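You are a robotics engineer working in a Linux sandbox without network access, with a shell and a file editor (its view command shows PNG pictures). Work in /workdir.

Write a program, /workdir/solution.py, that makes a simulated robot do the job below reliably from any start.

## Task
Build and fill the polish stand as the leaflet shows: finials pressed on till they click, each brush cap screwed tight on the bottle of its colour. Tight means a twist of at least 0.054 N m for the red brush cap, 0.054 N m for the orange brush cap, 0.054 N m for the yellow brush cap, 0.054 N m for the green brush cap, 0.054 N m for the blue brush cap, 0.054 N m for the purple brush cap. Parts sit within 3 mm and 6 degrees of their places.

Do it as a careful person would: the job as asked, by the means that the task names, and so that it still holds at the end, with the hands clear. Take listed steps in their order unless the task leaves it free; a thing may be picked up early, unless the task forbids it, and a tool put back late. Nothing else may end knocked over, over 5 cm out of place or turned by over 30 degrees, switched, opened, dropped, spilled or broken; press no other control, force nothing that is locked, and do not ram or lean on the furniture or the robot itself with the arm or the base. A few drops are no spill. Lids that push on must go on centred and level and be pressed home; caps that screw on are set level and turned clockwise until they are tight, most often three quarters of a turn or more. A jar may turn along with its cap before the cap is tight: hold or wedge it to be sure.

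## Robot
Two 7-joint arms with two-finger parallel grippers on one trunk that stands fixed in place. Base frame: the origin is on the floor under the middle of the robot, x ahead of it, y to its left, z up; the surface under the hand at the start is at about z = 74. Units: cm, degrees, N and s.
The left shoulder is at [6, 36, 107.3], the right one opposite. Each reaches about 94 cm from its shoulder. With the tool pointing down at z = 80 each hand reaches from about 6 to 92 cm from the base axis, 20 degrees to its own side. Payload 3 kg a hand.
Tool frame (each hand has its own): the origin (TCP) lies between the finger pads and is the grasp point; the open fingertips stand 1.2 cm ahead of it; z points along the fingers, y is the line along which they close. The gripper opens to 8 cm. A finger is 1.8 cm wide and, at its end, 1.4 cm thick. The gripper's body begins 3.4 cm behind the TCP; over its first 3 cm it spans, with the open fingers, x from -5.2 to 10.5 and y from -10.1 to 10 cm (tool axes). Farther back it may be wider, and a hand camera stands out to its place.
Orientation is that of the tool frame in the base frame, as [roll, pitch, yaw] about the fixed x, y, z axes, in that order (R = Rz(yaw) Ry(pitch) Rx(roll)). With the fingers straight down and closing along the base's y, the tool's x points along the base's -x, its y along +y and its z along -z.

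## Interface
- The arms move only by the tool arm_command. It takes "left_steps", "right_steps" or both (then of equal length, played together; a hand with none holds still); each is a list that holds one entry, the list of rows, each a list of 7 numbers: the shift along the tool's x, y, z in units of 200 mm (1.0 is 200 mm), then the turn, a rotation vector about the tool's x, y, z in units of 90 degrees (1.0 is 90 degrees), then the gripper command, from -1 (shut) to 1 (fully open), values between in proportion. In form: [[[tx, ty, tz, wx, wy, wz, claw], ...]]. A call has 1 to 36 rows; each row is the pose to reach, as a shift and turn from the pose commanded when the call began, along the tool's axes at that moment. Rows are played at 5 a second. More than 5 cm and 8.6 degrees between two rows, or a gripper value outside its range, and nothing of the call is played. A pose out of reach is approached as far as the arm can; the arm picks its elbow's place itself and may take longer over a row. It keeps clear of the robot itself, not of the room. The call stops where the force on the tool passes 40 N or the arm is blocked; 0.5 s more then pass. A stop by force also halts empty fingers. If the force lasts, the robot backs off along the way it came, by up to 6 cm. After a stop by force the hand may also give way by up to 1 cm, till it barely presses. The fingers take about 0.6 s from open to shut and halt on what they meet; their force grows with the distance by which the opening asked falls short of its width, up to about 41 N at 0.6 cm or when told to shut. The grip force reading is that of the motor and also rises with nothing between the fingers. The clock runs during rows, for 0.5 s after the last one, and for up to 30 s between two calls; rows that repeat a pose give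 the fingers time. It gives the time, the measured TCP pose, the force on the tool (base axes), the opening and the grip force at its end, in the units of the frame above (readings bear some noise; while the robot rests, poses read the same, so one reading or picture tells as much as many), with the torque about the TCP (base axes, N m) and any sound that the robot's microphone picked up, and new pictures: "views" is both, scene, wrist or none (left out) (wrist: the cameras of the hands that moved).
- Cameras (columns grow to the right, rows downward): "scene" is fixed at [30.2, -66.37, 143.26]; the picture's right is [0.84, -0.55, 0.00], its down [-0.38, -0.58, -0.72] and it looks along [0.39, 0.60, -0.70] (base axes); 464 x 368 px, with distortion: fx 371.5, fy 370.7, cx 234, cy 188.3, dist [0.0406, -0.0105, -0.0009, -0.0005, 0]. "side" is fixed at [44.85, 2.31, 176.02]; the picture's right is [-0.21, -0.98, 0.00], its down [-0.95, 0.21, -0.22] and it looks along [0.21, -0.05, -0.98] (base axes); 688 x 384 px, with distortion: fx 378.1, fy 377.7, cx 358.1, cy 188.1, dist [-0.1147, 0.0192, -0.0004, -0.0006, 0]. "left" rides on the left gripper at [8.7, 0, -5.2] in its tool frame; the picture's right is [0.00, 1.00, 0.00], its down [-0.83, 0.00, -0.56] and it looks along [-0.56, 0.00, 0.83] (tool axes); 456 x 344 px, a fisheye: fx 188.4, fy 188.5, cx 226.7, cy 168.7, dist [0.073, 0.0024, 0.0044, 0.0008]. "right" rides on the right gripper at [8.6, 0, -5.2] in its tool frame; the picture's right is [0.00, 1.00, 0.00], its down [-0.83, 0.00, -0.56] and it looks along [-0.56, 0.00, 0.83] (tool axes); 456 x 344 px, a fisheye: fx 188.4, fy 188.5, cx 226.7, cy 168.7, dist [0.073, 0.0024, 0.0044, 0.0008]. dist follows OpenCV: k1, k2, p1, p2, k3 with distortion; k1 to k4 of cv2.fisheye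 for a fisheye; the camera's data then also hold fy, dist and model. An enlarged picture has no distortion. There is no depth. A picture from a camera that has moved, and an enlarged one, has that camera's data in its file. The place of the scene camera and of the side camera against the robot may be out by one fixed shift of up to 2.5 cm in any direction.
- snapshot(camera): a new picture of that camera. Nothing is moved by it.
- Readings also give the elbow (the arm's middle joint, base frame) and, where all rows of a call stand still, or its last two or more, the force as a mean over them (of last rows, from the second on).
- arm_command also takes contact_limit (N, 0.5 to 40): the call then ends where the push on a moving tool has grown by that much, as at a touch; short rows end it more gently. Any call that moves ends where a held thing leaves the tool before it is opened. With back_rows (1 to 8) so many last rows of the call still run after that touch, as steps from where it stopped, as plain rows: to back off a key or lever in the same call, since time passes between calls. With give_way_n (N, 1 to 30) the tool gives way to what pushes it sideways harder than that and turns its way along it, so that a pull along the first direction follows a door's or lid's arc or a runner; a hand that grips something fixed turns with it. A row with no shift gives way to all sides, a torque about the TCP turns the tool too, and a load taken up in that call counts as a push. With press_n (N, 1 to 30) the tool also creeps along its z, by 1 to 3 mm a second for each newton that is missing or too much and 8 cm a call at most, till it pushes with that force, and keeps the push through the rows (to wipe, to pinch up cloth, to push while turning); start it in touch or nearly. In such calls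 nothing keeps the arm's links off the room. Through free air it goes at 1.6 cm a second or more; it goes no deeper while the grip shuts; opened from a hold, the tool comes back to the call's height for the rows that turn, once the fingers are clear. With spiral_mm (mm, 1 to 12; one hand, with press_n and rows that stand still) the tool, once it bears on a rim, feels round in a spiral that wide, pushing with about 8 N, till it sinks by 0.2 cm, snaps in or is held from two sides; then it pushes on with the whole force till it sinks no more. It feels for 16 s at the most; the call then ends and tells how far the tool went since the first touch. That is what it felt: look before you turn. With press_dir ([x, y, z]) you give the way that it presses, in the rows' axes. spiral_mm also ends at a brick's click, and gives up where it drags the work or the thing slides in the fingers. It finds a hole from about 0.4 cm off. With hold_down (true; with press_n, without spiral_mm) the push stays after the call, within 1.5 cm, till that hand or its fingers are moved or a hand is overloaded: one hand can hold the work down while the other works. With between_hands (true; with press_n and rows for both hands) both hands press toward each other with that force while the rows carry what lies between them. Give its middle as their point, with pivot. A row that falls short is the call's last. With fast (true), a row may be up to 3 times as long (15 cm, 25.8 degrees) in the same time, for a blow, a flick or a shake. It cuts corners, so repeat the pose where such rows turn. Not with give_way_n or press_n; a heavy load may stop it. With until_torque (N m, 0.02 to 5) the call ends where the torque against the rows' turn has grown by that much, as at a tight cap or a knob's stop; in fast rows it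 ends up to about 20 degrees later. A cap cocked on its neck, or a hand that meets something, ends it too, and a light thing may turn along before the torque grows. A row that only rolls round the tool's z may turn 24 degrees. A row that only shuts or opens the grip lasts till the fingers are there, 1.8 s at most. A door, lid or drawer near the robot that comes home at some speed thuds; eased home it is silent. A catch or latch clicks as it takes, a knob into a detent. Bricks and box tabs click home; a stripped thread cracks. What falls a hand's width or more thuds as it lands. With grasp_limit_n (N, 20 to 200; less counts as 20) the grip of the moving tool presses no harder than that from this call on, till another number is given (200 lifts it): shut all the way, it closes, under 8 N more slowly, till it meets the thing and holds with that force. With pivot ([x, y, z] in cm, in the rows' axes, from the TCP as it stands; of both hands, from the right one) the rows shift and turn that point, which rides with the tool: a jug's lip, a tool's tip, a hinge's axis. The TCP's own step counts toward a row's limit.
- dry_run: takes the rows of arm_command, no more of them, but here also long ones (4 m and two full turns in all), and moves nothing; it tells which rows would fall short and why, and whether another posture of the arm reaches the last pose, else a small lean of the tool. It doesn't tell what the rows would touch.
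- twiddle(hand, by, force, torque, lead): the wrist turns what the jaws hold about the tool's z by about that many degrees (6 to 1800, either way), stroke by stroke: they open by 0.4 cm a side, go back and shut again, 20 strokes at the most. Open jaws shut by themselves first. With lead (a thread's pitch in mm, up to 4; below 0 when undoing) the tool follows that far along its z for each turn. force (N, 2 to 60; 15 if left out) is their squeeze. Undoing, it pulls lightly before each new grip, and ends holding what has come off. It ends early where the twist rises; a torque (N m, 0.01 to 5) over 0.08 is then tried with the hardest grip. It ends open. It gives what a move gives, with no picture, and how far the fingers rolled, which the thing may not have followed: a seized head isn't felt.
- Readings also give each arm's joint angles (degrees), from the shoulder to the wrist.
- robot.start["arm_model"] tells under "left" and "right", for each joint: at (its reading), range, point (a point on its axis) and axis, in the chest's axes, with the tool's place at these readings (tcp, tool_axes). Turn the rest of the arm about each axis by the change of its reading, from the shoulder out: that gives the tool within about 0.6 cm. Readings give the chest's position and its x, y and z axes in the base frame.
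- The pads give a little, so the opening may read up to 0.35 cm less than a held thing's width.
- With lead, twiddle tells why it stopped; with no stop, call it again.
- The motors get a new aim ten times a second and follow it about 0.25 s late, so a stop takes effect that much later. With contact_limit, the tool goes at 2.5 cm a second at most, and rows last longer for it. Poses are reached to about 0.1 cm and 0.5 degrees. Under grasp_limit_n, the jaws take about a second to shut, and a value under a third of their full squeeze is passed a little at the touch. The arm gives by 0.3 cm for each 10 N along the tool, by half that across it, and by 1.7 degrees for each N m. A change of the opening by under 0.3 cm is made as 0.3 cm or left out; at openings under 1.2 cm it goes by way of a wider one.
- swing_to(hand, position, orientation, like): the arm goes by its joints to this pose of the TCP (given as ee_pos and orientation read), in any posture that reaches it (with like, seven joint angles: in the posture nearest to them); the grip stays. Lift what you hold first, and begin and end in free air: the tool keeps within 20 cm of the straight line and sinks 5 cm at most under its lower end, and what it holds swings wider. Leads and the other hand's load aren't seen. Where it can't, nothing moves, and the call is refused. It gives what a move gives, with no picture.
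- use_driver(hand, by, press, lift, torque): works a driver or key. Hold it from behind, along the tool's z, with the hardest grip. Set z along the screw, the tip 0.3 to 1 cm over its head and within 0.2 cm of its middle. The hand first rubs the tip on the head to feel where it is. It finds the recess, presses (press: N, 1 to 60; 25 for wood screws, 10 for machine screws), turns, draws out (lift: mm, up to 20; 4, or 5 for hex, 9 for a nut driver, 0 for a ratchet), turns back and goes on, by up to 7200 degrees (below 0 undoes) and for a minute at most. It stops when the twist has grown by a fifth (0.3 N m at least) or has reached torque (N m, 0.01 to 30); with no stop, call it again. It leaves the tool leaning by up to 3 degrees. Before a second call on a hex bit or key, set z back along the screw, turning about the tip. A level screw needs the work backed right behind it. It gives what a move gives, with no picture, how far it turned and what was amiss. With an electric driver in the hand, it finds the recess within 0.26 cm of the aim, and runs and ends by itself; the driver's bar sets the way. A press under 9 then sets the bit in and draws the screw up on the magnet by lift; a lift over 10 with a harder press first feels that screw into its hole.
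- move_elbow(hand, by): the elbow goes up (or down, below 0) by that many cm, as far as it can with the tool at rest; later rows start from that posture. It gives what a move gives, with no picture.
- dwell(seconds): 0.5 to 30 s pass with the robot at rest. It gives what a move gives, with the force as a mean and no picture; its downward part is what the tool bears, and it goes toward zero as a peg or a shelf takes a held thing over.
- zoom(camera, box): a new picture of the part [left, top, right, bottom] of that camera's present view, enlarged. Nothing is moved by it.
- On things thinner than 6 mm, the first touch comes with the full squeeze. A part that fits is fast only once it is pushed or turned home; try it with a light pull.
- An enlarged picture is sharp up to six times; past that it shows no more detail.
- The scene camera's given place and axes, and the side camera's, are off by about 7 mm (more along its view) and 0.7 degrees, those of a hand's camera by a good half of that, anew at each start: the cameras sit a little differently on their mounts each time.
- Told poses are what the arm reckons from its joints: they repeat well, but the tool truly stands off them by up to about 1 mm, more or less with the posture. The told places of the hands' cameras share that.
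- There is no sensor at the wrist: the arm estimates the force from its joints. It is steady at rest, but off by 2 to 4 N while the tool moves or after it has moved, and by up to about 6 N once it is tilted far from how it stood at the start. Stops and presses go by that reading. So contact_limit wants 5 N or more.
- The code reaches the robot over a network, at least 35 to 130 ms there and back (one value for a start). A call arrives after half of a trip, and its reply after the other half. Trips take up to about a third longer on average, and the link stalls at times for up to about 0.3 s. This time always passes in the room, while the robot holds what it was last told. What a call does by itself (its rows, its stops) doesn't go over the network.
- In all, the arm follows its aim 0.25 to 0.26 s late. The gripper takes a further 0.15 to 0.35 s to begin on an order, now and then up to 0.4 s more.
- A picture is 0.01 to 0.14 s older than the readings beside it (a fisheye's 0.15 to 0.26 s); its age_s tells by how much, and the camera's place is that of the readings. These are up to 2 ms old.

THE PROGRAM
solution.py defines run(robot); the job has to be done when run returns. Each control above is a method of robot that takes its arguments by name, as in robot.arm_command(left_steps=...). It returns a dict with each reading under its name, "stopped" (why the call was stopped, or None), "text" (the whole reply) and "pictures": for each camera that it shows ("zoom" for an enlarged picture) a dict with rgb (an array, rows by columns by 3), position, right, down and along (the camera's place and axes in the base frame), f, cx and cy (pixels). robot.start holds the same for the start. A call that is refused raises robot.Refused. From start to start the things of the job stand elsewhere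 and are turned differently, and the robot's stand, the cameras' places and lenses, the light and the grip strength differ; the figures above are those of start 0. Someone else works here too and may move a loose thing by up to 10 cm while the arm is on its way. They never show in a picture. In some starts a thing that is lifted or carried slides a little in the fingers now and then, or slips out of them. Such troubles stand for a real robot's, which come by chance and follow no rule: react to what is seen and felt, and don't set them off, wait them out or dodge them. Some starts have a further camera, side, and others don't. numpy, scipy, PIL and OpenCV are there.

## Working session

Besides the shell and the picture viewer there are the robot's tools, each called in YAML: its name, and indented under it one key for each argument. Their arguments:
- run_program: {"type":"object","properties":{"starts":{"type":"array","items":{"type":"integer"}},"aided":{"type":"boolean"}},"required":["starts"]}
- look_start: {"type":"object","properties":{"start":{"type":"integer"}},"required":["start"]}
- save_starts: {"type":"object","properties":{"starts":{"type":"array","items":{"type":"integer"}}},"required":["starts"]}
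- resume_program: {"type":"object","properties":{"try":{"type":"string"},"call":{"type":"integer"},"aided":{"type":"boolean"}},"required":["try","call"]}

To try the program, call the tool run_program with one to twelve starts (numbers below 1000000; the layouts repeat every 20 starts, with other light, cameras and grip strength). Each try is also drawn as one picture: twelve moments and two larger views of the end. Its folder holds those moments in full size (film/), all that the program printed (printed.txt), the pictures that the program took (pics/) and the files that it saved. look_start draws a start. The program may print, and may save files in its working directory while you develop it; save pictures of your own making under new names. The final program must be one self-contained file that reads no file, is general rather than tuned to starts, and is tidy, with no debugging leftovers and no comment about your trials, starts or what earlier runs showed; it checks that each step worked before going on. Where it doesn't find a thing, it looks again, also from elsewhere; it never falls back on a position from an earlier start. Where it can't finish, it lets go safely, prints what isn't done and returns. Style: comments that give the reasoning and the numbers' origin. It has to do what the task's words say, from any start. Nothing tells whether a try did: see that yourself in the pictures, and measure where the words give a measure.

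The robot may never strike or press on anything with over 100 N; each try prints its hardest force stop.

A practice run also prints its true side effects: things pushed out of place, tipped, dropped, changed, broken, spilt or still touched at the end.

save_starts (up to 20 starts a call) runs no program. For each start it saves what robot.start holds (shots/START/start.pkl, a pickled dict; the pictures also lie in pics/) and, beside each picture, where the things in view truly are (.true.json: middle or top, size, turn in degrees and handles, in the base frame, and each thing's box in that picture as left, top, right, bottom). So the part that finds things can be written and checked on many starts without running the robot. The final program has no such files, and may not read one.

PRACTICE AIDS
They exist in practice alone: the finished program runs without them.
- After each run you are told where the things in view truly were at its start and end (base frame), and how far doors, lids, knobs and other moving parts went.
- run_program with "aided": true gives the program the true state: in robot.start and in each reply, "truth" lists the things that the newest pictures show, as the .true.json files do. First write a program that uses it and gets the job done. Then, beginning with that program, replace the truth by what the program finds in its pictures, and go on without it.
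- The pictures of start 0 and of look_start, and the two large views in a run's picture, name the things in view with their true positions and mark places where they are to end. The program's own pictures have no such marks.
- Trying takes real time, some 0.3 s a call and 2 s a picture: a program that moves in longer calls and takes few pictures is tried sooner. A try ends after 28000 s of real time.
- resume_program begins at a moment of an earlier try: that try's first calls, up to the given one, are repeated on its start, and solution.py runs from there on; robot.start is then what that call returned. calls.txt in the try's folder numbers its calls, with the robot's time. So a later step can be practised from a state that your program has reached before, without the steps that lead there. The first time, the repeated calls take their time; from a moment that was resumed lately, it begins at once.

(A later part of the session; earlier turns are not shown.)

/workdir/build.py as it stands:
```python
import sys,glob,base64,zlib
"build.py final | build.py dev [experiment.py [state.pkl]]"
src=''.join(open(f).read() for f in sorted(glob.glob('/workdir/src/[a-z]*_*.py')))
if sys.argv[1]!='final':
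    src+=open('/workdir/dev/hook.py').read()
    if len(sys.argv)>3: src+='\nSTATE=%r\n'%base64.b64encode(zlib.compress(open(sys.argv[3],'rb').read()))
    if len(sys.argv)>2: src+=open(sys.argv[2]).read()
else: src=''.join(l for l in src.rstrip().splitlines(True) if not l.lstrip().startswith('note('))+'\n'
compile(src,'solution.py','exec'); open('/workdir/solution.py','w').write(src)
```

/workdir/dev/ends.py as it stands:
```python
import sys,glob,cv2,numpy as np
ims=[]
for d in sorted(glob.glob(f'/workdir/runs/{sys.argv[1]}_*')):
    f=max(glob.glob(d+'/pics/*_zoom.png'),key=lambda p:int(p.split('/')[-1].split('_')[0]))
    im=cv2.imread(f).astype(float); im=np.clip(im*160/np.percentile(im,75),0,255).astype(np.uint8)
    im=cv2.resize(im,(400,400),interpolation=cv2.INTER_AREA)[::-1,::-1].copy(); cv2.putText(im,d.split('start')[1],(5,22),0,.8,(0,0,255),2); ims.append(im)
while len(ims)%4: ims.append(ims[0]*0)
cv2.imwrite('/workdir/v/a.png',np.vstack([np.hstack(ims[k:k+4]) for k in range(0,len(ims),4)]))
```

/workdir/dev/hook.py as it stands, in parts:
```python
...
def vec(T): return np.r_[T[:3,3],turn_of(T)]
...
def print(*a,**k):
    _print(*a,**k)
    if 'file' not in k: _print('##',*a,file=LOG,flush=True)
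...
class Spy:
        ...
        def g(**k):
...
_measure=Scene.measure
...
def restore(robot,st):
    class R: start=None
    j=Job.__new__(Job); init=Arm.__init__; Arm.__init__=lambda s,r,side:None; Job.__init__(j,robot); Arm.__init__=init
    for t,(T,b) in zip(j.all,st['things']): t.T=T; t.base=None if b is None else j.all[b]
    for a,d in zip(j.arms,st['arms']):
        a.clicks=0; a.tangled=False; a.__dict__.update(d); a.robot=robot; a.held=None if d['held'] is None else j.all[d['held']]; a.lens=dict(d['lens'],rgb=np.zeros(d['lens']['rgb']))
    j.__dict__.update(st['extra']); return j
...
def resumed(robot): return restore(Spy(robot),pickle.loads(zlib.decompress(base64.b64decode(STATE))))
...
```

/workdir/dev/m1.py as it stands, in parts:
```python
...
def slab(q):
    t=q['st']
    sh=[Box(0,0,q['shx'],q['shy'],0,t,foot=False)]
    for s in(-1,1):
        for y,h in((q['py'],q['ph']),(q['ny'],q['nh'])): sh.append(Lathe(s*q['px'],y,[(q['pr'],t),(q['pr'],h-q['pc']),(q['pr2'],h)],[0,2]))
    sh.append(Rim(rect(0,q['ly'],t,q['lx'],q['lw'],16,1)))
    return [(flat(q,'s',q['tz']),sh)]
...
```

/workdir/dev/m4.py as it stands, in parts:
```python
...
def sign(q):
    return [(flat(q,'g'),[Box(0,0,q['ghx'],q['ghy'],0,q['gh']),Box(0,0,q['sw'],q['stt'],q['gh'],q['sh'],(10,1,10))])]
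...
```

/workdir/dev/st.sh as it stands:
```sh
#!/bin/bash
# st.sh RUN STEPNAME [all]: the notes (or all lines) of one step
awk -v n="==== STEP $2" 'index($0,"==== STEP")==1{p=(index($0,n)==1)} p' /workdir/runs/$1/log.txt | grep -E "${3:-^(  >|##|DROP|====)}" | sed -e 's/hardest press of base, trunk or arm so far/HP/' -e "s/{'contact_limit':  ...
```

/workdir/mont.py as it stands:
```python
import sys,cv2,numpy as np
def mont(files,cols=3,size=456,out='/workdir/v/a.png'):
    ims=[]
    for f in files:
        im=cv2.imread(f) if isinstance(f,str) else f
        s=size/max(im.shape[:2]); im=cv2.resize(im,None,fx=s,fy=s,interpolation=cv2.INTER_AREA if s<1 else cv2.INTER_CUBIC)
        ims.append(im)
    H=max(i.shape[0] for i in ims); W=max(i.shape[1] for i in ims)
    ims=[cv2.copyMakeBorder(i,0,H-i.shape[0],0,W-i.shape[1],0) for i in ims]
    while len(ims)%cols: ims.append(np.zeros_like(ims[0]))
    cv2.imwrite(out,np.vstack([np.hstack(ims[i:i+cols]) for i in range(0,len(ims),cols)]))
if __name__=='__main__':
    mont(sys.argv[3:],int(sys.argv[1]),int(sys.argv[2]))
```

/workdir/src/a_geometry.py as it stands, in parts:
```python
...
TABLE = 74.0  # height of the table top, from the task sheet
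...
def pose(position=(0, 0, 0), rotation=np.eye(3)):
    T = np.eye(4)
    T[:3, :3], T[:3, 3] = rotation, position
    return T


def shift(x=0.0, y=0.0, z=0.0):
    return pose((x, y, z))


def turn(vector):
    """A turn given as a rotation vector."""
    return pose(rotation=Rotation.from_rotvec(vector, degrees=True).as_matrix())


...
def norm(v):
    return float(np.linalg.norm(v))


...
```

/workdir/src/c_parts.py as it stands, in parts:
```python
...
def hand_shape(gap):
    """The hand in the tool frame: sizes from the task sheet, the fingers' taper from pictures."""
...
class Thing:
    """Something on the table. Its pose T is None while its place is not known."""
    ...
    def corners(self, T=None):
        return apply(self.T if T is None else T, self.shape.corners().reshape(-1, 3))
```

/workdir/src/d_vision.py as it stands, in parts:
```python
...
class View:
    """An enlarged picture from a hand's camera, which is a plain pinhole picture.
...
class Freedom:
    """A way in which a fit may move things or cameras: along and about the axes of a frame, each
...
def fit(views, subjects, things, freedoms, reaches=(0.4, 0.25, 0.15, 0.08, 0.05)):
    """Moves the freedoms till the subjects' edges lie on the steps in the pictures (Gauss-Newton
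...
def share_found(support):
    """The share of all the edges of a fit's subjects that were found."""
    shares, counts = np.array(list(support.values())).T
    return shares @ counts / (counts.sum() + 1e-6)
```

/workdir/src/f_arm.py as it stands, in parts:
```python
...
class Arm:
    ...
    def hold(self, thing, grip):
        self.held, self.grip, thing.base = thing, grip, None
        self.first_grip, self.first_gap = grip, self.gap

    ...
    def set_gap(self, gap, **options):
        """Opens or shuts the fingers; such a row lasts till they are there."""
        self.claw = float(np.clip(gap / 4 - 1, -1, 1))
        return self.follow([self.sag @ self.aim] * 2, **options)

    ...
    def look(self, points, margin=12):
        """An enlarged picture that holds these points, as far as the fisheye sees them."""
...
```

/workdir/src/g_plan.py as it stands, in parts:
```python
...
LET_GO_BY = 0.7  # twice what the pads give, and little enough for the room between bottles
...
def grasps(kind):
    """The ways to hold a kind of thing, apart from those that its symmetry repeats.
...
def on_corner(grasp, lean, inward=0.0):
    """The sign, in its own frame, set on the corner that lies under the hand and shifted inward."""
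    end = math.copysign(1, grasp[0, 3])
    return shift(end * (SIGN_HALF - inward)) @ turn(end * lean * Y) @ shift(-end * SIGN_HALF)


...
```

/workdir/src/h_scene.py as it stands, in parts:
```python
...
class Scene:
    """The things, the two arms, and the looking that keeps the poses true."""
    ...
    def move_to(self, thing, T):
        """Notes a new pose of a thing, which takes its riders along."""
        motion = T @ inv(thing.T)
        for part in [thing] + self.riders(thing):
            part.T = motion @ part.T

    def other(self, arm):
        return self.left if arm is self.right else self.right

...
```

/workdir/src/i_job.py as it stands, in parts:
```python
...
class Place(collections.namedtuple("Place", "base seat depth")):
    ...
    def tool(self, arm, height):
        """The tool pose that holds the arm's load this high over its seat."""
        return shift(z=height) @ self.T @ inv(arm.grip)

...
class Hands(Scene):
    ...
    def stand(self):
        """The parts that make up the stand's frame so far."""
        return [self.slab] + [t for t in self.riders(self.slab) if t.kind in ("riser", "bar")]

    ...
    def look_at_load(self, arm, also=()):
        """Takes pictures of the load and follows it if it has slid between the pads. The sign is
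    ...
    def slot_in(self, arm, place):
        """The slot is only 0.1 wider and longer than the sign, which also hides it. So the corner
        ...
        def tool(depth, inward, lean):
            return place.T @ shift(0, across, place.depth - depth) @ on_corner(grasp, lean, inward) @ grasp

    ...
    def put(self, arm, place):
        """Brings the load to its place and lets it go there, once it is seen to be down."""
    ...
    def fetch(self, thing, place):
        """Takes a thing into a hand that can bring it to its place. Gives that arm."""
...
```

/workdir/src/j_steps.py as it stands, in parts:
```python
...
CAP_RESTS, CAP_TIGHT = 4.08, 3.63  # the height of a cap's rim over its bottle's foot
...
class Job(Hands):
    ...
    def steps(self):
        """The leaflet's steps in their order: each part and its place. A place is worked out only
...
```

View /workdir/v/a.png

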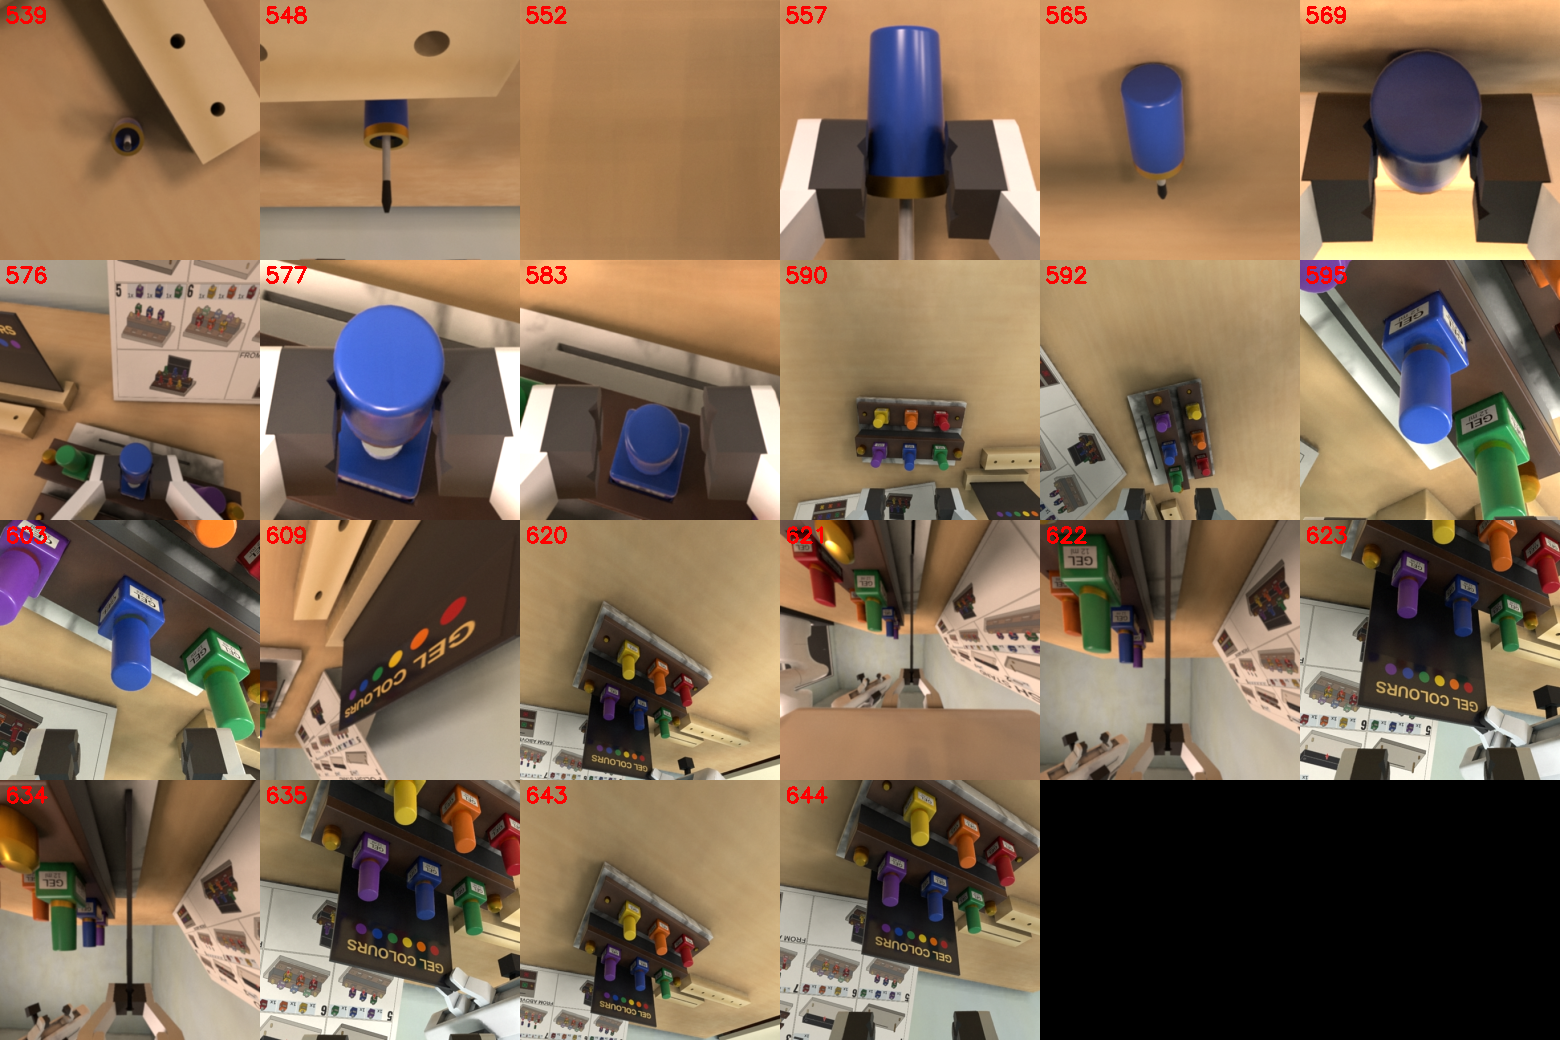

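```bash
cd /workdir && cat dev/slabs.txt; python3 dev/ends.py 045; python3 dev/endfit.py 045 dev/slabs.txt
```

```text
{0:(62.15,-5,-88),1:(62.9,-17.1,-93),2:(67.9,-20,-93),3:(61.9,-17.4,-92),4:(65.7,-17.2,-97),5:(68.5,-19.4,-91),6:(67.2,-17.1,-84),7:(68.5,-18.1,-98),8:(64.2,-27.9,-66),9:(63,-18.3,-108),10:(66.7,1.5,-97),11:(67.7,-17.2,-91),12:(67.2,-18.6,-99),13:(67.5,-17.4,-90),14:(64,-20.4,-90),15:(61,-17.6,-84),16:(64.5,-19.6,-80),17:(63.3,-18.4,-83),18:(63.7,-17.1,-103),19:(64.5,-17.4,-99)}
212 edges 0.86 dz caps,finials +0.02 +0.03 -0.03 +0.03 +0.06 -0.00 +0.07 -0.02 | sign 0.91 lean -2.3 middle off 0.30
213 edges 0.84 dz caps,finials -0.00 +0.03 +0.03 -0.00 +0.03 +0.01 -0.01 +0.02 | sign 1.00 lean +1.1 middle off 0.16
214 edges 0.86 dz caps,finials -0.00 -0.02 +0.01 -0.00 -0.01 -0.02 +0.04 -0.02 | sign 0.98 lean -0.3 middle off 0.07
215 edges 0.85 dz caps,finials -0.01 +0.02 +0.02 -0.01 +0.02 +0.02 -0.05 +0.03 | sign 1.00 lean -0.1 middle off 0.08
216 edges 0.88 dz caps,finials +0.01 +0.02 +0.02 -0.00 +0.03 +0.04 -0.08 +0.03 | sign 0.97 lean -1.4 middle off 0.19
217 edges 0.87 dz caps,finials +0.04 +0.03 +0.00 +0.02 +0.01 +0.01 +0.07 -0.01 | sign 0.97 lean -1.3 middle off 0.18
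218 edges 0.83 dz caps,finials -0.02 +0.02 +0.00 -0.00 -0.00 +0.04 +0.03 +0.04 | sign 0.99 lean -0.1 middle off 0.02
219 edges 0.82 dz caps,finials +0.00 +0.04 -0.02 -0.00 +0.00 +0.03 +0.01 +0.01 | sign 0.97 lean -1.6 middle off 0.21
220 edges 0.82 dz caps,finials -0.00 +0.01 +0.03 -0.00 +0.00 +0.02 -0.01 -0.01 | sign 1.00 lean +0.9 middle off 0.14
221 edges 0.87 dz caps,finials +0.03 -0.00 +0.01 +0.01 -0.02 +0.00 +0.08 -0.02 | sign 0.97 lean +0.7 middle off 0.11
222 edges 0.72 dz caps,finials -0.03   ?     ?   -0.02   ?     ?   +0.01   ?   | sign 0.50 lean +2.2 middle off 0.29
223 edges 0.85 dz caps,finials +0.00 +0.01 -0.02 +0.02 -0.01 -0.01 +0.07 +0.03 | sign 0.91 lean -0.1 middle off 0.07
```

View /workdir/v/a.png

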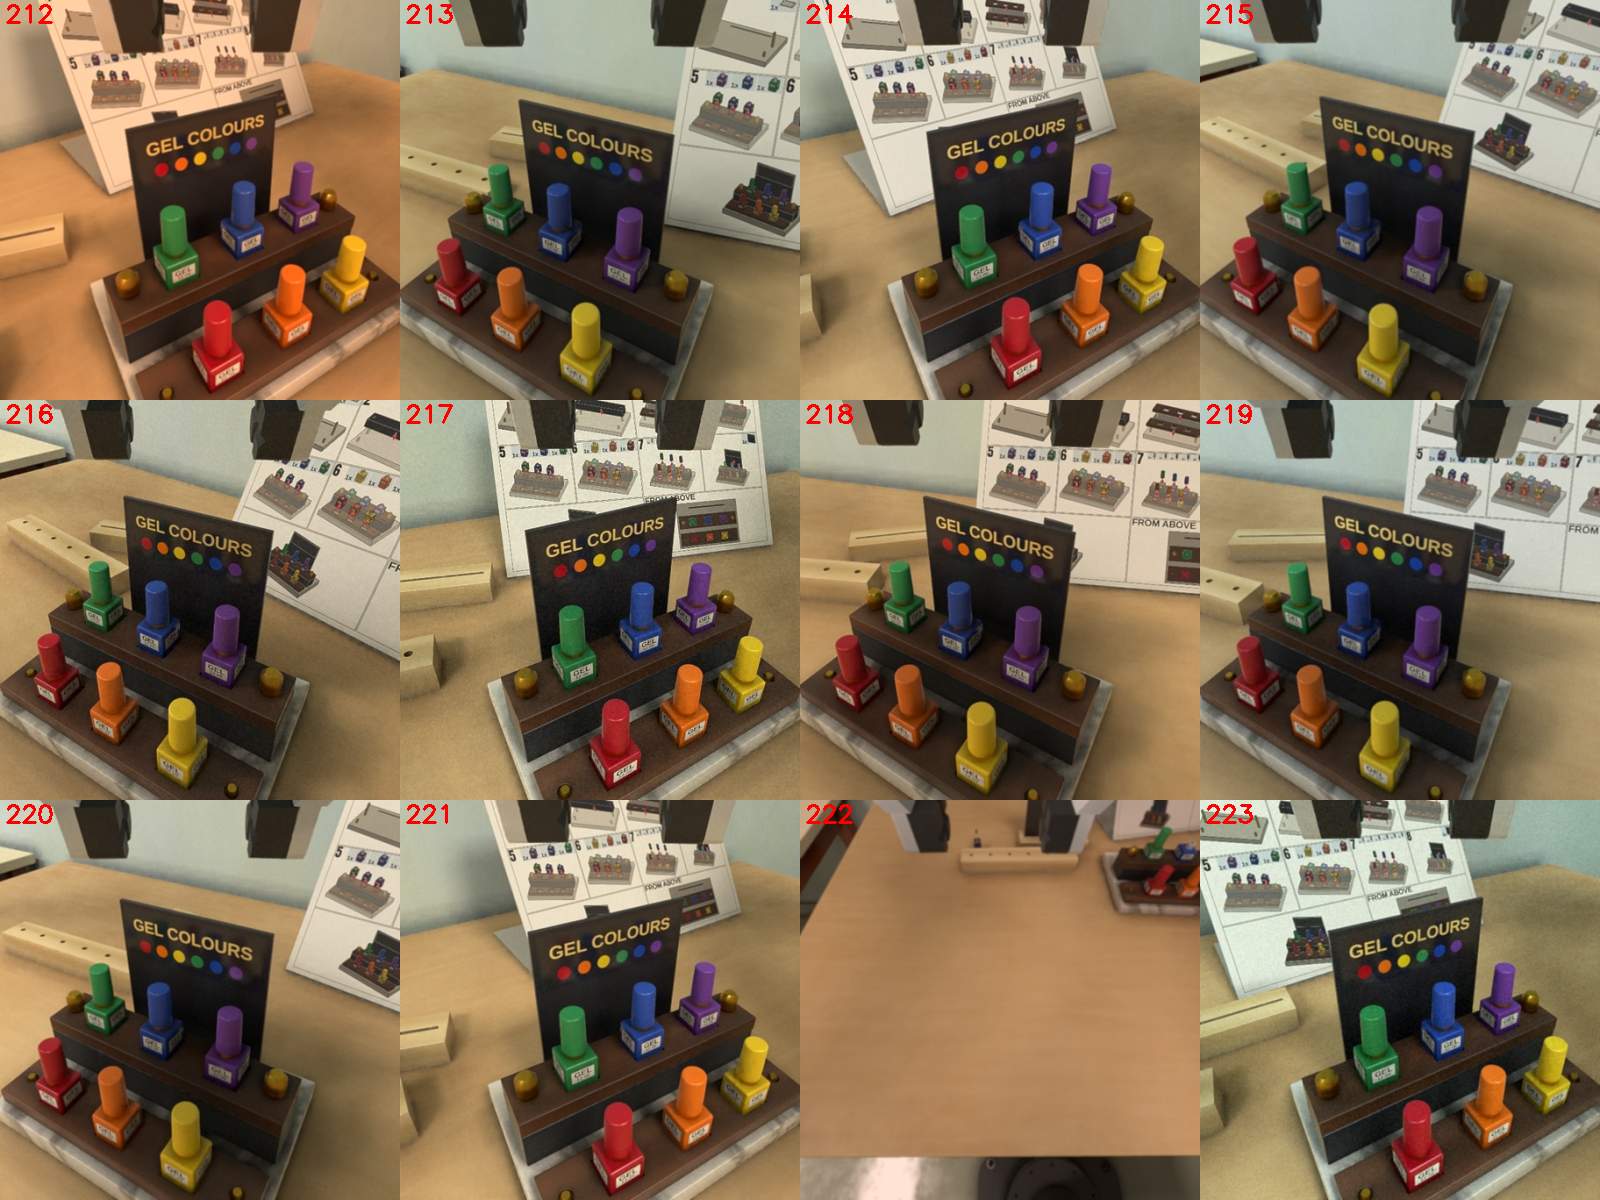

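```bash
cd /workdir && cat > dev/lean.py <<'EOF'
"the sign's lean while held (third last picture) and when free (last picture)"
exec(open('/workdir/dev/rp.py').read())
import json
note=lambda *a: 0
def load(f):
    p=json.load(open(f[:-4]+'.json')); p={k:np.array(v) if isinstance(v,list) else v for k,v in p.items()}
    p['rgb']=cv2.imread(f)[:,:,::-1]; return p
base=pickle.load(open('runs/042_start174/st_00.pkl','rb'))
slabs=eval(open('dev/slabs.txt').read())
for d in sorted(sum((glob.glob(f'runs/{r}_*') for r in sys.argv[1:]),[])):
    n=int(d.split('start')[1]); x,y,yaw=slabs[n%20]
    fs=sorted(glob.glob(d+'/pics/*_zoom.png'),key=lambda p:int(p.split('/')[-1].split('_')[0]))
    out=[]
    for f in (fs[-3],fs[-1]):
        j=restore(None,base); j.slab.T=shift(x,y,TABLE)@turn(yaw*Z)
        for t in (j.leaflet,j.rack,j.holder): t.T=None
        for t,pl in j.steps():
            t.T,t.base=pl.T,pl.base
            if t.kind=='cap': t.T=t.base.T@shift(z=CAP_TIGHT)
            if t.kind=='finial': t.T=shift(z=-0.1)@t.T
        arm=j.right; arm.error=np.eye(4); v=View(load(f),arm,2.4)
        parts=[t for t in j.things if t is not j.sign]
        def go(dx,dy):
            v.sag=shift(dx,dy); fr=Freedom(v.camera,[.5]*6,views=[v])
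            return share_found(fit([v],parts,j.things,[fr],(0.5,0.4,0.3,0.2,0.12,0.08))),v.sag
        s,v.sag=max((go(a,b) for a in (-.5,0,.5) for b in (-.5,0,.5)),key=lambda r:r[0])
        T=j.sign.T; r=fit([v],[j.sign],j.things,[Freedom(T@shift(z=0.8),(0.04,0.02,0.1,3,0.5,0.1),[j.sign])],(0.6,0.4,0.3,0.2,0.12,0.08))[j.sign]
        out.append('%.2f %.2f lean %+.1f pitch %+.1f dz %+.2f'%(s,r[0],*vec(inv(T)@j.sign.T)[[3,4,2]]))
    own=load(fs[-4]); a=np.array(own['right']); ty=T[:3,1]
    side='L' if (np.array(own['position'])-T[:3,3])@T[:3,0]<0 else 'R'
    print(d[5:],side,'held:',out[0],'| free:',out[1],'| hand across %+.2f roll %+.1f'%((np.array(own['position'])-T[:3,3])@ty,np.degrees(a[2])*np.sign(a@ty)),flush=True)
EOF
(python3 dev/lean.py 045 043 > /tmp/l1.txt &  python3 dev/lean.py 042 044 > /tmp/l2.txt; wait); cat /tmp/l1.txt /tmp/l2.txt
```

```text
043_start200 L held: 0.86 0.93 lean -0.1 pitch +0.1 dz -0.03 | free: 0.86 1.00 lean +0.8 pitch -0.0 dz -0.04 | hand across +0.08 roll +0.2
043_start201 R held: 0.83 0.88 lean -0.4 pitch -0.1 dz -0.01 | free: 0.85 0.96 lean -0.3 pitch +0.1 dz -0.03 | hand across -0.16 roll -0.3
043_start202 L held: 0.53 0.69 lean +0.7 pitch -0.6 dz +0.04 | free: 0.53 0.78 lean -0.0 pitch -0.6 dz -0.11 | hand across -0.13 roll -0.0
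043_start203 R held: 0.86 0.90 lean -0.5 pitch +0.2 dz -0.04 | free: 0.84 0.90 lean -1.7 pitch +0.1 dz -0.06 | hand across +0.13 roll +0.0
043_start204 L held: 0.82 0.92 lean -0.1 pitch -0.5 dz +0.01 | free: 0.81 1.00 lean -1.3 pitch -0.1 dz -0.06 | hand across +0.06 roll -0.0
043_start205 R held: 0.85 0.81 lean -0.3 pitch -0.1 dz -0.05 | free: 0.84 0.94 lean -0.4 pitch -0.0 dz -0.07 | hand across -0.06 roll -0.2
043_start206 L held: 0.91 0.91 lean -0.6 pitch +0.5 dz -0.02 | free: 0.90 1.00 lean -0.4 pitch -0.0 dz -0.07 | hand across +0.01 roll -0.0
043_start207 R held: 0.83 0.85 lean -0.1 pitch +0.2 dz -0.02 | free: 0.83 0.96 lean -0.1 pitch +0.1 dz -0.02 | hand across -0.11 roll +0.4
043_start208 R held: 0.89 0.91 lean -0.4 pitch +0.2 dz -0.08 | free: 0.85 1.00 lean -0.3 pitch +0.0 dz -0.06 | hand across +0.12 roll -0.1
043_start209 R held: 0.80 0.85 lean -0.0 pitch +0.1 dz +0.02 | free: 0.82 0.94 lean -0.2 pitch +0.2 dz -0.03 | hand across -0.28 roll -0.1
043_start210 L held: 0.89 0.90 lean -0.1 pitch -0.0 dz -0.03 | free: 0.86 0.97 lean +1.6 pitch -0.0 dz -0.06 | hand across -0.00 roll -0.3
043_start211 R held: 0.86 0.87 lean -0.5 pitch +0.3 dz -0.04 | free: 0.85 0.97 lean -0.2 pitch +0.1 dz -0.05 | hand across +0.21 roll -0.2
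045_start212 R held: 0.88 0.88 lean -0.7 pitch -0.1 dz -0.08 | free: 0.86 0.93 lean -2.3 pitch -0.0 dz -0.05 | hand across -0.03 roll -0.2
045_start213 L held: 0.86 0.90 lean -0.1 pitch -0.7 dz +0.05 | free: 0.84 1.00 lean +1.0 pitch +0.1 dz -0.08 | hand across -0.04 roll +0.2
045_start214 R held: 0.89 0.85 lean -1.0 pitch -0.6 dz -0.04 | free: 0.86 0.97 lean -0.5 pitch +0.1 dz -0.08 | hand across +0.07 roll +0.1
045_start215 L held: 0.86 0.90 lean -0.4 pitch +0.1 dz -0.07 | free: 0.85 1.00 lean -0.3 pitch -0.0 dz -0.07 | hand across +0.12 roll -0.2
045_start216 L held: 0.88 0.91 lean -0.6 pitch +0.1 dz -0.04 | free: 0.88 0.99 lean -1.5 pitch -0.1 dz -0.07 | hand across +0.04 roll -0.0
045_start217 R held: 0.89 0.92 lean -0.4 pitch -0.0 dz -0.06 | free: 0.87 0.97 lean -1.5 pitch +0.1 dz -0.08 | hand across -0.01 roll +0.0
045_start218 L held: 0.83 0.91 lean -0.3 pitch +0.2 dz -0.00 | free: 0.83 0.99 lean -0.2 pitch -0.1 dz -0.02 | hand across +0.09 roll -0.2
045_start219 L held: 0.83 0.87 lean -0.5 pitch -0.1 dz -0.03 | free: 0.82 0.94 lean -1.8 pitch -0.2 dz -0.08 | hand across -0.10 roll -0.1
045_start220 L held: 0.84 0.90 lean +0.4 pitch +0.2 dz -0.04 | free: 0.82 1.00 lean +0.8 pitch +0.1 dz -0.08 | hand across -0.18 roll +0.2
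045_start221 R held: 0.88 0.91 lean -0.6 pitch +0.0 dz -0.05 | free: 0.87 0.97 lean +0.4 pitch +0.1 dz -0.09 | hand across -0.08 roll -0.0
045_start222 L held: 0.92 0.00 lean +0.0 pitch +0.0 dz +0.00 | free: 0.72 0.50 lean -0.5 pitch -0.0 dz -0.00 | hand across -9.40 roll -0.2
045_start223 R held: 0.81 0.90 lean -0.1 pitch -0.1 dz +0.01 | free: 0.85 0.91 lean -0.2 pitch +0.1 dz -0.02 | hand across -0.02 roll -0.0
042_start172 R held: 0.90 0.88 lean -0.6 pitch +0.1 dz -0.10 | free: 0.88 0.96 lean -0.3 pitch +0.1 dz -0.06 | hand across +0.06 roll +0.1
042_start173 L held: 0.87 0.90 lean -0.4 pitch -0.1 dz -0.04 | free: 0.87 1.00 lean -0.4 pitch +0.0 dz -0.08 | hand across +0.09 roll +0.1
042_start174 R held: 0.90 0.93 lean -0.5 pitch +0.6 dz -0.01 | free: 0.89 0.97 lean -1.3 pitch -0.1 dz -0.07 | hand across +0.09 roll +0.0
042_start175 L held: 0.85 0.94 lean -0.6 pitch +0.1 dz -0.05 | free: 0.83 1.00 lean -0.2 pitch -0.0 dz -0.07 | hand across +0.13 roll +0.0
042_start176 L held: 0.88 0.91 lean -0.3 pitch -0.0 dz -0.03 | free: 0.86 1.00 lean -0.1 pitch -0.0 dz -0.03 | hand across -0.01 roll +0.0
042_start177 R held: 0.90 0.96 lean -0.5 pitch -0.1 dz -0.03 | free: 0.89 0.99 lean -0.3 pitch +0.1 dz -0.06 | hand across +0.04 roll -0.0
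042_start178 R held: 0.85 0.99 lean -0.3 pitch +0.0 dz -0.07 | free: 0.78 0.67 lean -0.3 pitch +0.1 dz -0.03 | hand across -24.03 roll -0.1
042_start179 L held: 0.82 0.90 lean -0.5 pitch +0.0 dz -0.06 | free: 0.81 0.97 lean -0.2 pitch -0.2 dz -0.06 | hand across -0.00 roll -0.1
042_start182 L held: 0.86 0.89 lean -0.4 pitch -0.5 dz -0.06 | free: 0.82 1.00 lean -0.4 pitch -0.2 dz -0.09 | hand across -0.07 roll -0.1
042_start186 L held: 0.83 0.91 lean -0.1 pitch -0.5 dz -0.02 | free: 0.80 1.00 lean -0.2 pitch -0.1 dz -0.06 | hand across -0.02 roll +0.1
042_start187 R held: 0.85 0.87 lean -0.7 pitch +0.4 dz +0.10 | free: 0.85 0.96 lean -1.4 pitch +0.1 dz -0.02 | hand across +0.38 roll -0.2
042_start191 R held: 0.90 0.90 lean -0.2 pitch -0.2 dz -0.00 | free: 0.89 0.97 lean -0.3 pitch +0.0 dz -0.04 | hand across +0.12 roll -0.1
044_start200 L held: 0.86 0.90 lean -0.1 pitch -0.0 dz -0.03 | free: 0.85 1.00 lean -0.2 pitch -0.0 dz -0.06 | hand across +0.14 roll -0.0
044_start202 L held: 0.53 0.66 lean +0.9 pitch -0.7 dz -0.00 | free: 0.53 0.75 lean +1.0 pitch -0.9 dz -0.07 | hand across -0.25 roll +0.3
044_start204 L held: 0.82 0.91 lean -0.2 pitch -0.5 dz +0.01 | free: 0.82 1.00 lean -0.3 pitch -0.1 dz -0.07 | hand across +0.05 roll -0.1
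044_start205 R held: 0.85 0.87 lean -0.1 pitch +0.5 dz +0.02 | free: 0.83 0.97 lean -0.2 pitch +0.1 dz -0.04 | hand across +0.04 roll +0.2
044_start206 L held: 0.89 0.93 lean -0.6 pitch +0.4 dz -0.04 | free: 0.87 1.00 lean -0.3 pitch -0.0 dz -0.07 | hand across +0.02 roll -0.1
044_start211 R held: 0.86 0.90 lean -0.8 pitch +0.0 dz -0.08 | free: 0.86 0.99 lean -1.5 pitch +0.1 dz -0.08 | hand across +0.27 roll -0.1
```

```bash
cd /workdir && grep -n -B1 "STEP sign" runs/044_start211/log.txt runs/044_start204/log.txt; cat dev/x10.py; bash dev/st.sh 044_start211 sign . | tail -22; tail -3 runs/044_start211/calls.txt
```

```text
runs/044_start211/log.txt-813-== saved 17 call 573
runs/044_start211/log.txt:814:==== STEP sign cpu 118
--
runs/044_start204/log.txt-804-== saved 17 call 568
runs/044_start204/log.txt:805:==== STEP sign cpu 114
def run(robot):
    j=resumed(robot); t,place=list(j.steps())[-1]
    j.persist(t,place); j.withdraw()
JOINTS=True
597 1507 r 4 [73.99, -24.96, 91.03] [179.5, 63.4, -90.9] F [-3.7, -1.3, -1.3] g 0.38 24.1 
598 1508 r 4 [73.94, -24.4, 91.1] [179.9, 61.1, -90.6] F [-1.1, 0.1, -1.2] g 0.38 23.7 
599 1510 r 4 [73.96, -23.89, 91.0] [179.7, 59.1, -90.8] F [-2.2, -0.1, -0.3] g 0.38 24.5 
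600 1511 r 3 [74.0, -23.54, 91.06] [179.7, 57.8, -90.8] F [-4.7, 1.2, -1.2] g 0.38 24.1 
 > level [ 0.61 0.02 0.58 -0.09 -2.2 -0.02]
601 1513 r 8 c10 [74.02, -23.55, 90.24] [179.7, 57.9, -90.9] F [-4.7, 0.1, 2.4] g 0.38 24.0 
 > down [ 0.59 0.05 -0.23 -0.09 -2.1 -0.12]
 > in hand 0.90 109.00
 > slid? 64.72 68.73 0.91 [-0.01 -0.08 0.04 -0.31 -0.05 0.23]
 > misfit 0.01
604 1521 r 2 [74.01, -23.56, 90.15] [179.7, 57.8, -90.9] F [-3.4, 0.3, 1.5] g 1.07 0.1 
605 1523 r 8 [73.94, -23.53, 95.21] [179.7, 57.9, -90.9] F [-2.5, -1.1, 0.8] g 1.07 0.0 
606 1528 r 20 [57.1, -62.18, 105.04] [180.0, -0.2, 180.0] F [-1.0, -0.8, -0.1] g 1.07 0.1 
607 1529 r 2 [57.11, -62.16, 105.05] [180.0, -0.1, 180.0] F [-1.1, -0.9, 0.3] g 1.07 0.0 
608 dry_run every row is in reach
609 1531 l 4 [58.92, -8.34, 102.0] [-179.9, 25.1, 149.5] F [2.3, 1.5, 0.1] g 2.38 0.1 
 measure [147] sag [0.01 0.02 0.06] slab 0.77/79 [-0.1 0.03 0.06] riser 0.93/26 [-0.1 0. 0.05] well bar 0.67/91 [-0.09 0.02 0.03] red bottle 0.86/61 [-0.11 0.01 0.44] red
 measure [148] sag [0.01 0.03 0.06] slab 0.77/58 [ 0. -0.05 0.01] riser 0.94/27 [-0. -0.03 -0.01] well bar 0.58/72 [-0. -0.01 -0.08] well bar 0.93/78 [-0.01 -0. 0.03]
 > seated sign 0.98 [ 0.05 0.02 0.04 -0.81 0.09 0.2 ]
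## The stand is built and filled.
612 1533 r 3 [57.21, -62.19, 107.03] [180.0, -0.1, 180.0] F [-0.1, -2.8, 1.1] g 1.07 0.1 
613 1534 l 4 [58.94, -8.33, 107.04] [-179.9, 25.1, 149.5] F [1.2, 2.8, -0.4] g 2.38 0.0 
611 1531.4 s zoom
612 1532.7 s arm_command
613 1534.2 s arm_command
```

```bash
cd /workdir && cat > dev/x21.py <<'EOF'
def lean(j,w,place):
    v=[w.look(j.sign.corners(place.T),40)]; known=j.slab.T
    Scene.__dict__['measure']; _measure(j,w,v,j.stand(),(0.3,0.2,0.12,0.08))
    a=j.other(w); t=Thing('sign','black',T=place.T)
    th=[x for x in j.things if x is not j.sign]+[t,types.SimpleNamespace(T=a.tool,shape=hand_shape(round(a.gap,1)))]
    T=place.T; r=fit(v,[t],th,[Freedom(T@shift(z=.8),(0.04,0.02,0.05,3,0.3,0.1),[t])],(0.6,0.4,0.3,0.2,0.12,0.08))[t]
    j.move_to(j.slab,known)
    return '%+.1f(%.2f)'%(vec(inv(T)@t.T)[3],r[0])
def run(robot):
  global SAVE
  SAVE=False
  try:
    j=resumed(robot); t,place=list(j.steps())[-1]
    arm=j.fetch(t,place); w=j.other(arm); j.let_go=lambda a: None
    j.put(arm,place); t.base=None
    for k in range(24):
        m='ABCD'[k%4]; out=[m,'held',lean(j,w,place)]
        grasp=inv(place.T)@arm.tool
        if m in 'CD':
            arm.go(place.T@on_corner(grasp,0)@inv(arm.grip) if 0 else arm.tool@pose((0,0,0)),0.3,rest=2)
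        arm.set_gap(arm.gap+LET_GO_BY if m in 'AC' else 2.2)
        out+=['open',lean(j,w,place)]; low=arm.sag@arm.aim
        arm.go(shift(z=5)@low,1.0,rest=3); out+=['up',lean(j,w,place)]
        print(*out)
        arm.set_gap(2.2); T=place.T@g0 if k else None
        if not k: g0=min((g for g in grasps('sign')),key=lambda g:norm(vec(inv(g.pose)@grasp)*[9,9,9,1,1,1])).pose; T=place.T@g0
        arm.go(shift(z=3)@T,1.0); arm.go(T,0.4,rest=2,contact_limit=10); arm.set_gap(0)
        arm.hold(t,inv(arm.tool)@place.T); arm.go(shift(z=3)@T,0.4,rest=2)
        j.look_at_load(arm); j.slot_in(arm,place); arm.held=None; t.T=place.T
    arm.set_gap(2.2); arm.go(shift(z=5)@arm.tool,1.0)
  except Exception: print(traceback.format_exc()[-1500:])
EOF
python3 build.py dev dev/x21.py runs/044_start211/st_17.pkl
```

```text
(no output)
```

resume_program:
  try: "044_start211"
  call: 573

```text
start 211: the program ran to its end; ended at 2334 s after 558 calls; force stops 0; side effects: none; picture: runs/050_start211/film.png
truly, at the start (base frame, cm): marble slab middle [67.7, -17.2, 78.0], turned -91.0 degrees; riser block middle [82.0, -40.7, 75.7], turned -86.0 degrees; well bar middle [46.9, -40.5, 74.7], turned -123.0 degrees; well bar middle [68.3, -44.7, 74.7], turned -100.0 degrees; colour sign middle [84.7, 7.1, 82.6], turned -98.0 degrees; red polish bottle middle [54.2, 10.6, 76.3], turned -86.0 degrees; orange polish bottle middle [48.6, -1.0, 76.3], turned -95.0 degrees; yellow polish bottle middle [67.2, 16.9, 76.3], turned -86.0 degrees; green polish bottle middle [60.9, 13.2, 76.3], turned -102.0 degrees; blue polish bottle middle [55.6, 2.6, 76.3], turned -115.0 degrees; purple polish bottle middle [64.7, 3.9, 76.3], turned -91.0 degrees; brass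 finial middle [78.9, -15.4, 74.9], turned -117.0 degrees; brass finial middle [82.4, -25.6, 74.9], turned -96.0 degrees; red brush cap middle [74.7, 14.4, 77.8], turned -82.0 degrees; orange brush cap middle [76.4, 1.9, 77.8], turned -82.0 degrees; yellow brush cap middle [73.5, 22.7, 77.8], turned -82.0 degrees
truly, at the end (base frame, cm): marble slab middle [67.7, -17.2, 78.0], turned -91.0 degrees; riser block middle [69.0, -17.2, 77.9], turned -91.0 degrees; well bar middle [62.7, -17.2, 76.9], turned -91.0 degrees; well bar middle [68.9, -17.2, 80.3], turned -91.0 degrees; colour sign middle [74.1, -17.3, 82.8], turned -91.0 degrees; red polish bottle middle [62.8, -11.2, 78.5], turned 179.0 degrees; orange polish bottle middle [62.7, -17.1, 78.5], turned 179.0 degrees; yellow polish bottle middle [62.6, -23.2, 78.5], turned -90.0 degrees; green polish bottle middle [69.0, -11.2, 81.9], turned -91.0 degrees; blue polish bottle middle [68.9, -17.2, 81.9], turned -93.0 degrees; purple polish bottle middle [68.9, -23.2, 81.9], turned -91.0 degrees; brass finial middle [68.8, -27.0, 82.0], turned 153.0 degrees; brass finial middle [69.0, -7.4, 82.0], turned -62.0 degrees; red brush cap middle [62.8, -11.2, 80.2], turned 66.0 degrees; orange brush cap middle [62.7, -17.1, 80.2], turned 82.0 degrees; yellow brush cap middle [62.6, -23.2, 80.2], turned 128.0 degrees
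A held -0.4(0.90) open -0.3(0.95) up -0.3(0.97)
B held -0.3(0.92) open -2.1(0.97) up -2.1(0.97)
C held -0.6(0.88) open -1.9(0.93) up -0.3(0.99)
D held -1.1(0.90) open +1.2(0.95) up +1.2(0.98)
A held -1.0(0.92) open +0.6(0.95) up -0.5(0.99)
B held -0.7(0.90) open +0.3(0.93) up +0.4(0.95)
C held -0.7(0.90) open -0.5(0.95) up -0.6(0.99)
D held -0.7(0.88) open -0.6(0.95) up -0.6(0.99)
A held -0.8(0.92) open -2.0(0.94) up -1.9(0.97)
B held -1.1(0.90) open +1.5(0.97) up +1.6(0.98)
C held -0.7(0.92) open -0.7(0.95) up -0.5(0.99)
D held -0.8(0.90) open +1.5(0.93) up +1.6(0.98)
A held -0.9(0.92) open -2.2(0.95) up -0.4(0.96)
B held -0.6(0.92) open -2.5(0.97) up -2.4(1.00)
C held -0.7(0.92) open -2.0(0.94) up -0.4(0.94)
D held -0.9(0.92) open -2.5(0.98) up -2.4(1.00)
A held -0.8(0.92) open -0.7(0.95) up -0.4(0.99)
B held -0.8(0.90) open +0.4(0.97) up +0.5(0.97)
C held -0.7(0.90) open +0.7(0.95) up -0.5(0.96)
D held -0.7(0.90) open -1.7(0.95) up -1.6(0.94)
A held -0.9(0.92) open +0.5(0.97) up -0.4(0.96)
B held -0.8(0.93) open -1.7(0.92) up -1.6(0.96)
C held -0.8(0.93) open +0.5(0.97) up -1.3(0.97)
D held -0.8(0.90) open -0.4(0.95) up -0.4(0.97)
```

```bash
cd /workdir && python3 - <<'EOF'
s=open('dev/x21.py').read()
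s=s.replace("m='ABCD'[k%4]","m='EFG'[k%3]").replace("range(24)","range(27)")
a=s.index("        if m in 'CD'"); b=s.index("        out+=['open'")
s=s[:a]+"""        if m=='G': arm.set_gap(1.6)
        arm.set_gap(0.85 if m=='F' else 0.7); out+=[arm.gap]
"""+s[b:]
open('dev/x22.py','w').write(s)
EOF
python3 build.py dev dev/x22.py runs/044_start211/st_17.pkl
```

```text
(no output)
```

resume_program:
  try: "044_start211"
  call: 573

```text
start 211: the program ran to its end; ended at 1673 s after 130 calls; force stops 0; side effects: none; picture: runs/051_start211/film.png
truly, at the start (base frame, cm): marble slab middle [67.7, -17.2, 78.0], turned -91.0 degrees; riser block middle [82.0, -40.7, 75.7], turned -86.0 degrees; well bar middle [46.9, -40.5, 74.7], turned -123.0 degrees; well bar middle [68.3, -44.7, 74.7], turned -100.0 degrees; colour sign middle [84.7, 7.1, 82.6], turned -98.0 degrees; red polish bottle middle [54.2, 10.6, 76.3], turned -86.0 degrees; orange polish bottle middle [48.6, -1.0, 76.3], turned -95.0 degrees; yellow polish bottle middle [67.2, 16.9, 76.3], turned -86.0 degrees; green polish bottle middle [60.9, 13.2, 76.3], turned -102.0 degrees; blue polish bottle middle [55.6, 2.6, 76.3], turned -115.0 degrees; purple polish bottle middle [64.7, 3.9, 76.3], turned -91.0 degrees; brass finial middle [78.9, -15.4, 74.9], turned -117.0 degrees; brass finial middle [82.4, -25.6, 74.9], turned -96.0 degrees; red brush cap middle [74.7, 14.4, 77.8], turned -82.0 degrees; orange brush cap middle [76.4, 1.9, 77.8], turned -82.0 degrees; yellow brush cap middle [73.5, 22.7, 77.8], turned -82.0 degrees
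truly, at the end (base frame, cm): marble slab middle [67.7, -17.2, 78.0], turned -91.0 degrees; riser block middle [69.0, -17.2, 77.9], turned -91.0 degrees; well bar middle [62.7, -17.2, 76.9], turned -91.0 degrees; well bar middle [68.9, -17.2, 80.3], turned -91.0 degrees; colour sign middle [70.8, -16.9, 83.7], turned -91.0 degrees; red polish bottle middle [62.8, -11.2, 78.5], turned 179.0 degrees; orange polish bottle middle [62.7, -17.1, 78.5], turned 179.0 degrees; yellow polish bottle middle [62.6, -23.2, 78.5], turned -90.0 degrees; green polish bottle middle [68.8, -11.2, 82.0], turned -91.0 degrees; blue polish bottle middle [68.7, -17.2, 82.1], turned -91.0 degrees; purple polish bottle middle [68.6, -23.2, 82.1], turned -91.0 degrees; brass finial middle [68.8, -27.0, 82.0], turned 153.0 degrees; brass finial middle [69.0, -7.4, 82.0], turned -62.0 degrees; red brush cap middle [62.8, -11.2, 80.2], turned 66.0 degrees; orange brush cap middle [62.7, -17.1, 80.2], turned 82.0 degrees; yellow brush cap middle [62.6, -23.2, 80.2], turned 128.0 degrees
E held -0.8(0.92) 0.78 open -1.4(0.92) up -0.4(0.99)
F held -0.8(0.90) 0.78 open -0.9(0.92) up -0.4(0.99)
G held -1.0(0.93) 0.78 open -1.7(0.93) up -0.5(0.97)
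E held -0.7(0.90) 0.78 open -0.5(0.92) up -0.5(0.99)
F held +1.0(0.29) 0.78 open -0.8(0.73) up +0.6(0.28)
Traceback (most recent call last):
  File "solution.py", line 2137, in run
    arm.hold(t,inv(arm.tool)@place.T); arm.go(shift(z=3)@T,0.4,rest=2)
                                       ~~~~~~^^^^^^^^^^^^^^^^^^^^^^^^^
  File "solution.py", line 941, in go
    stopped = self.line(T, step, **options)
  File "solution.py", line 937, in line
    return self.follow(self.path(self.sag @ self.aim, T, step) + [T] * rest, **options)
           ~~~~~~~~~~~^^^^^^^^^^^^^^^^^^^^^^^^^^^^^^^^^^^^^^^^^^^^^^^^^^^^^^^^^^^^^^^^^
  File "solution.py", line 927, in follow
    stopped = self.call("arm_command", **rows, **options)
  File "solution.py", line 895, in call
    raise Missing(thing, "has slipped out of the fingers")
<run_path>.Missing: the sign has slipped out of the fingers
```

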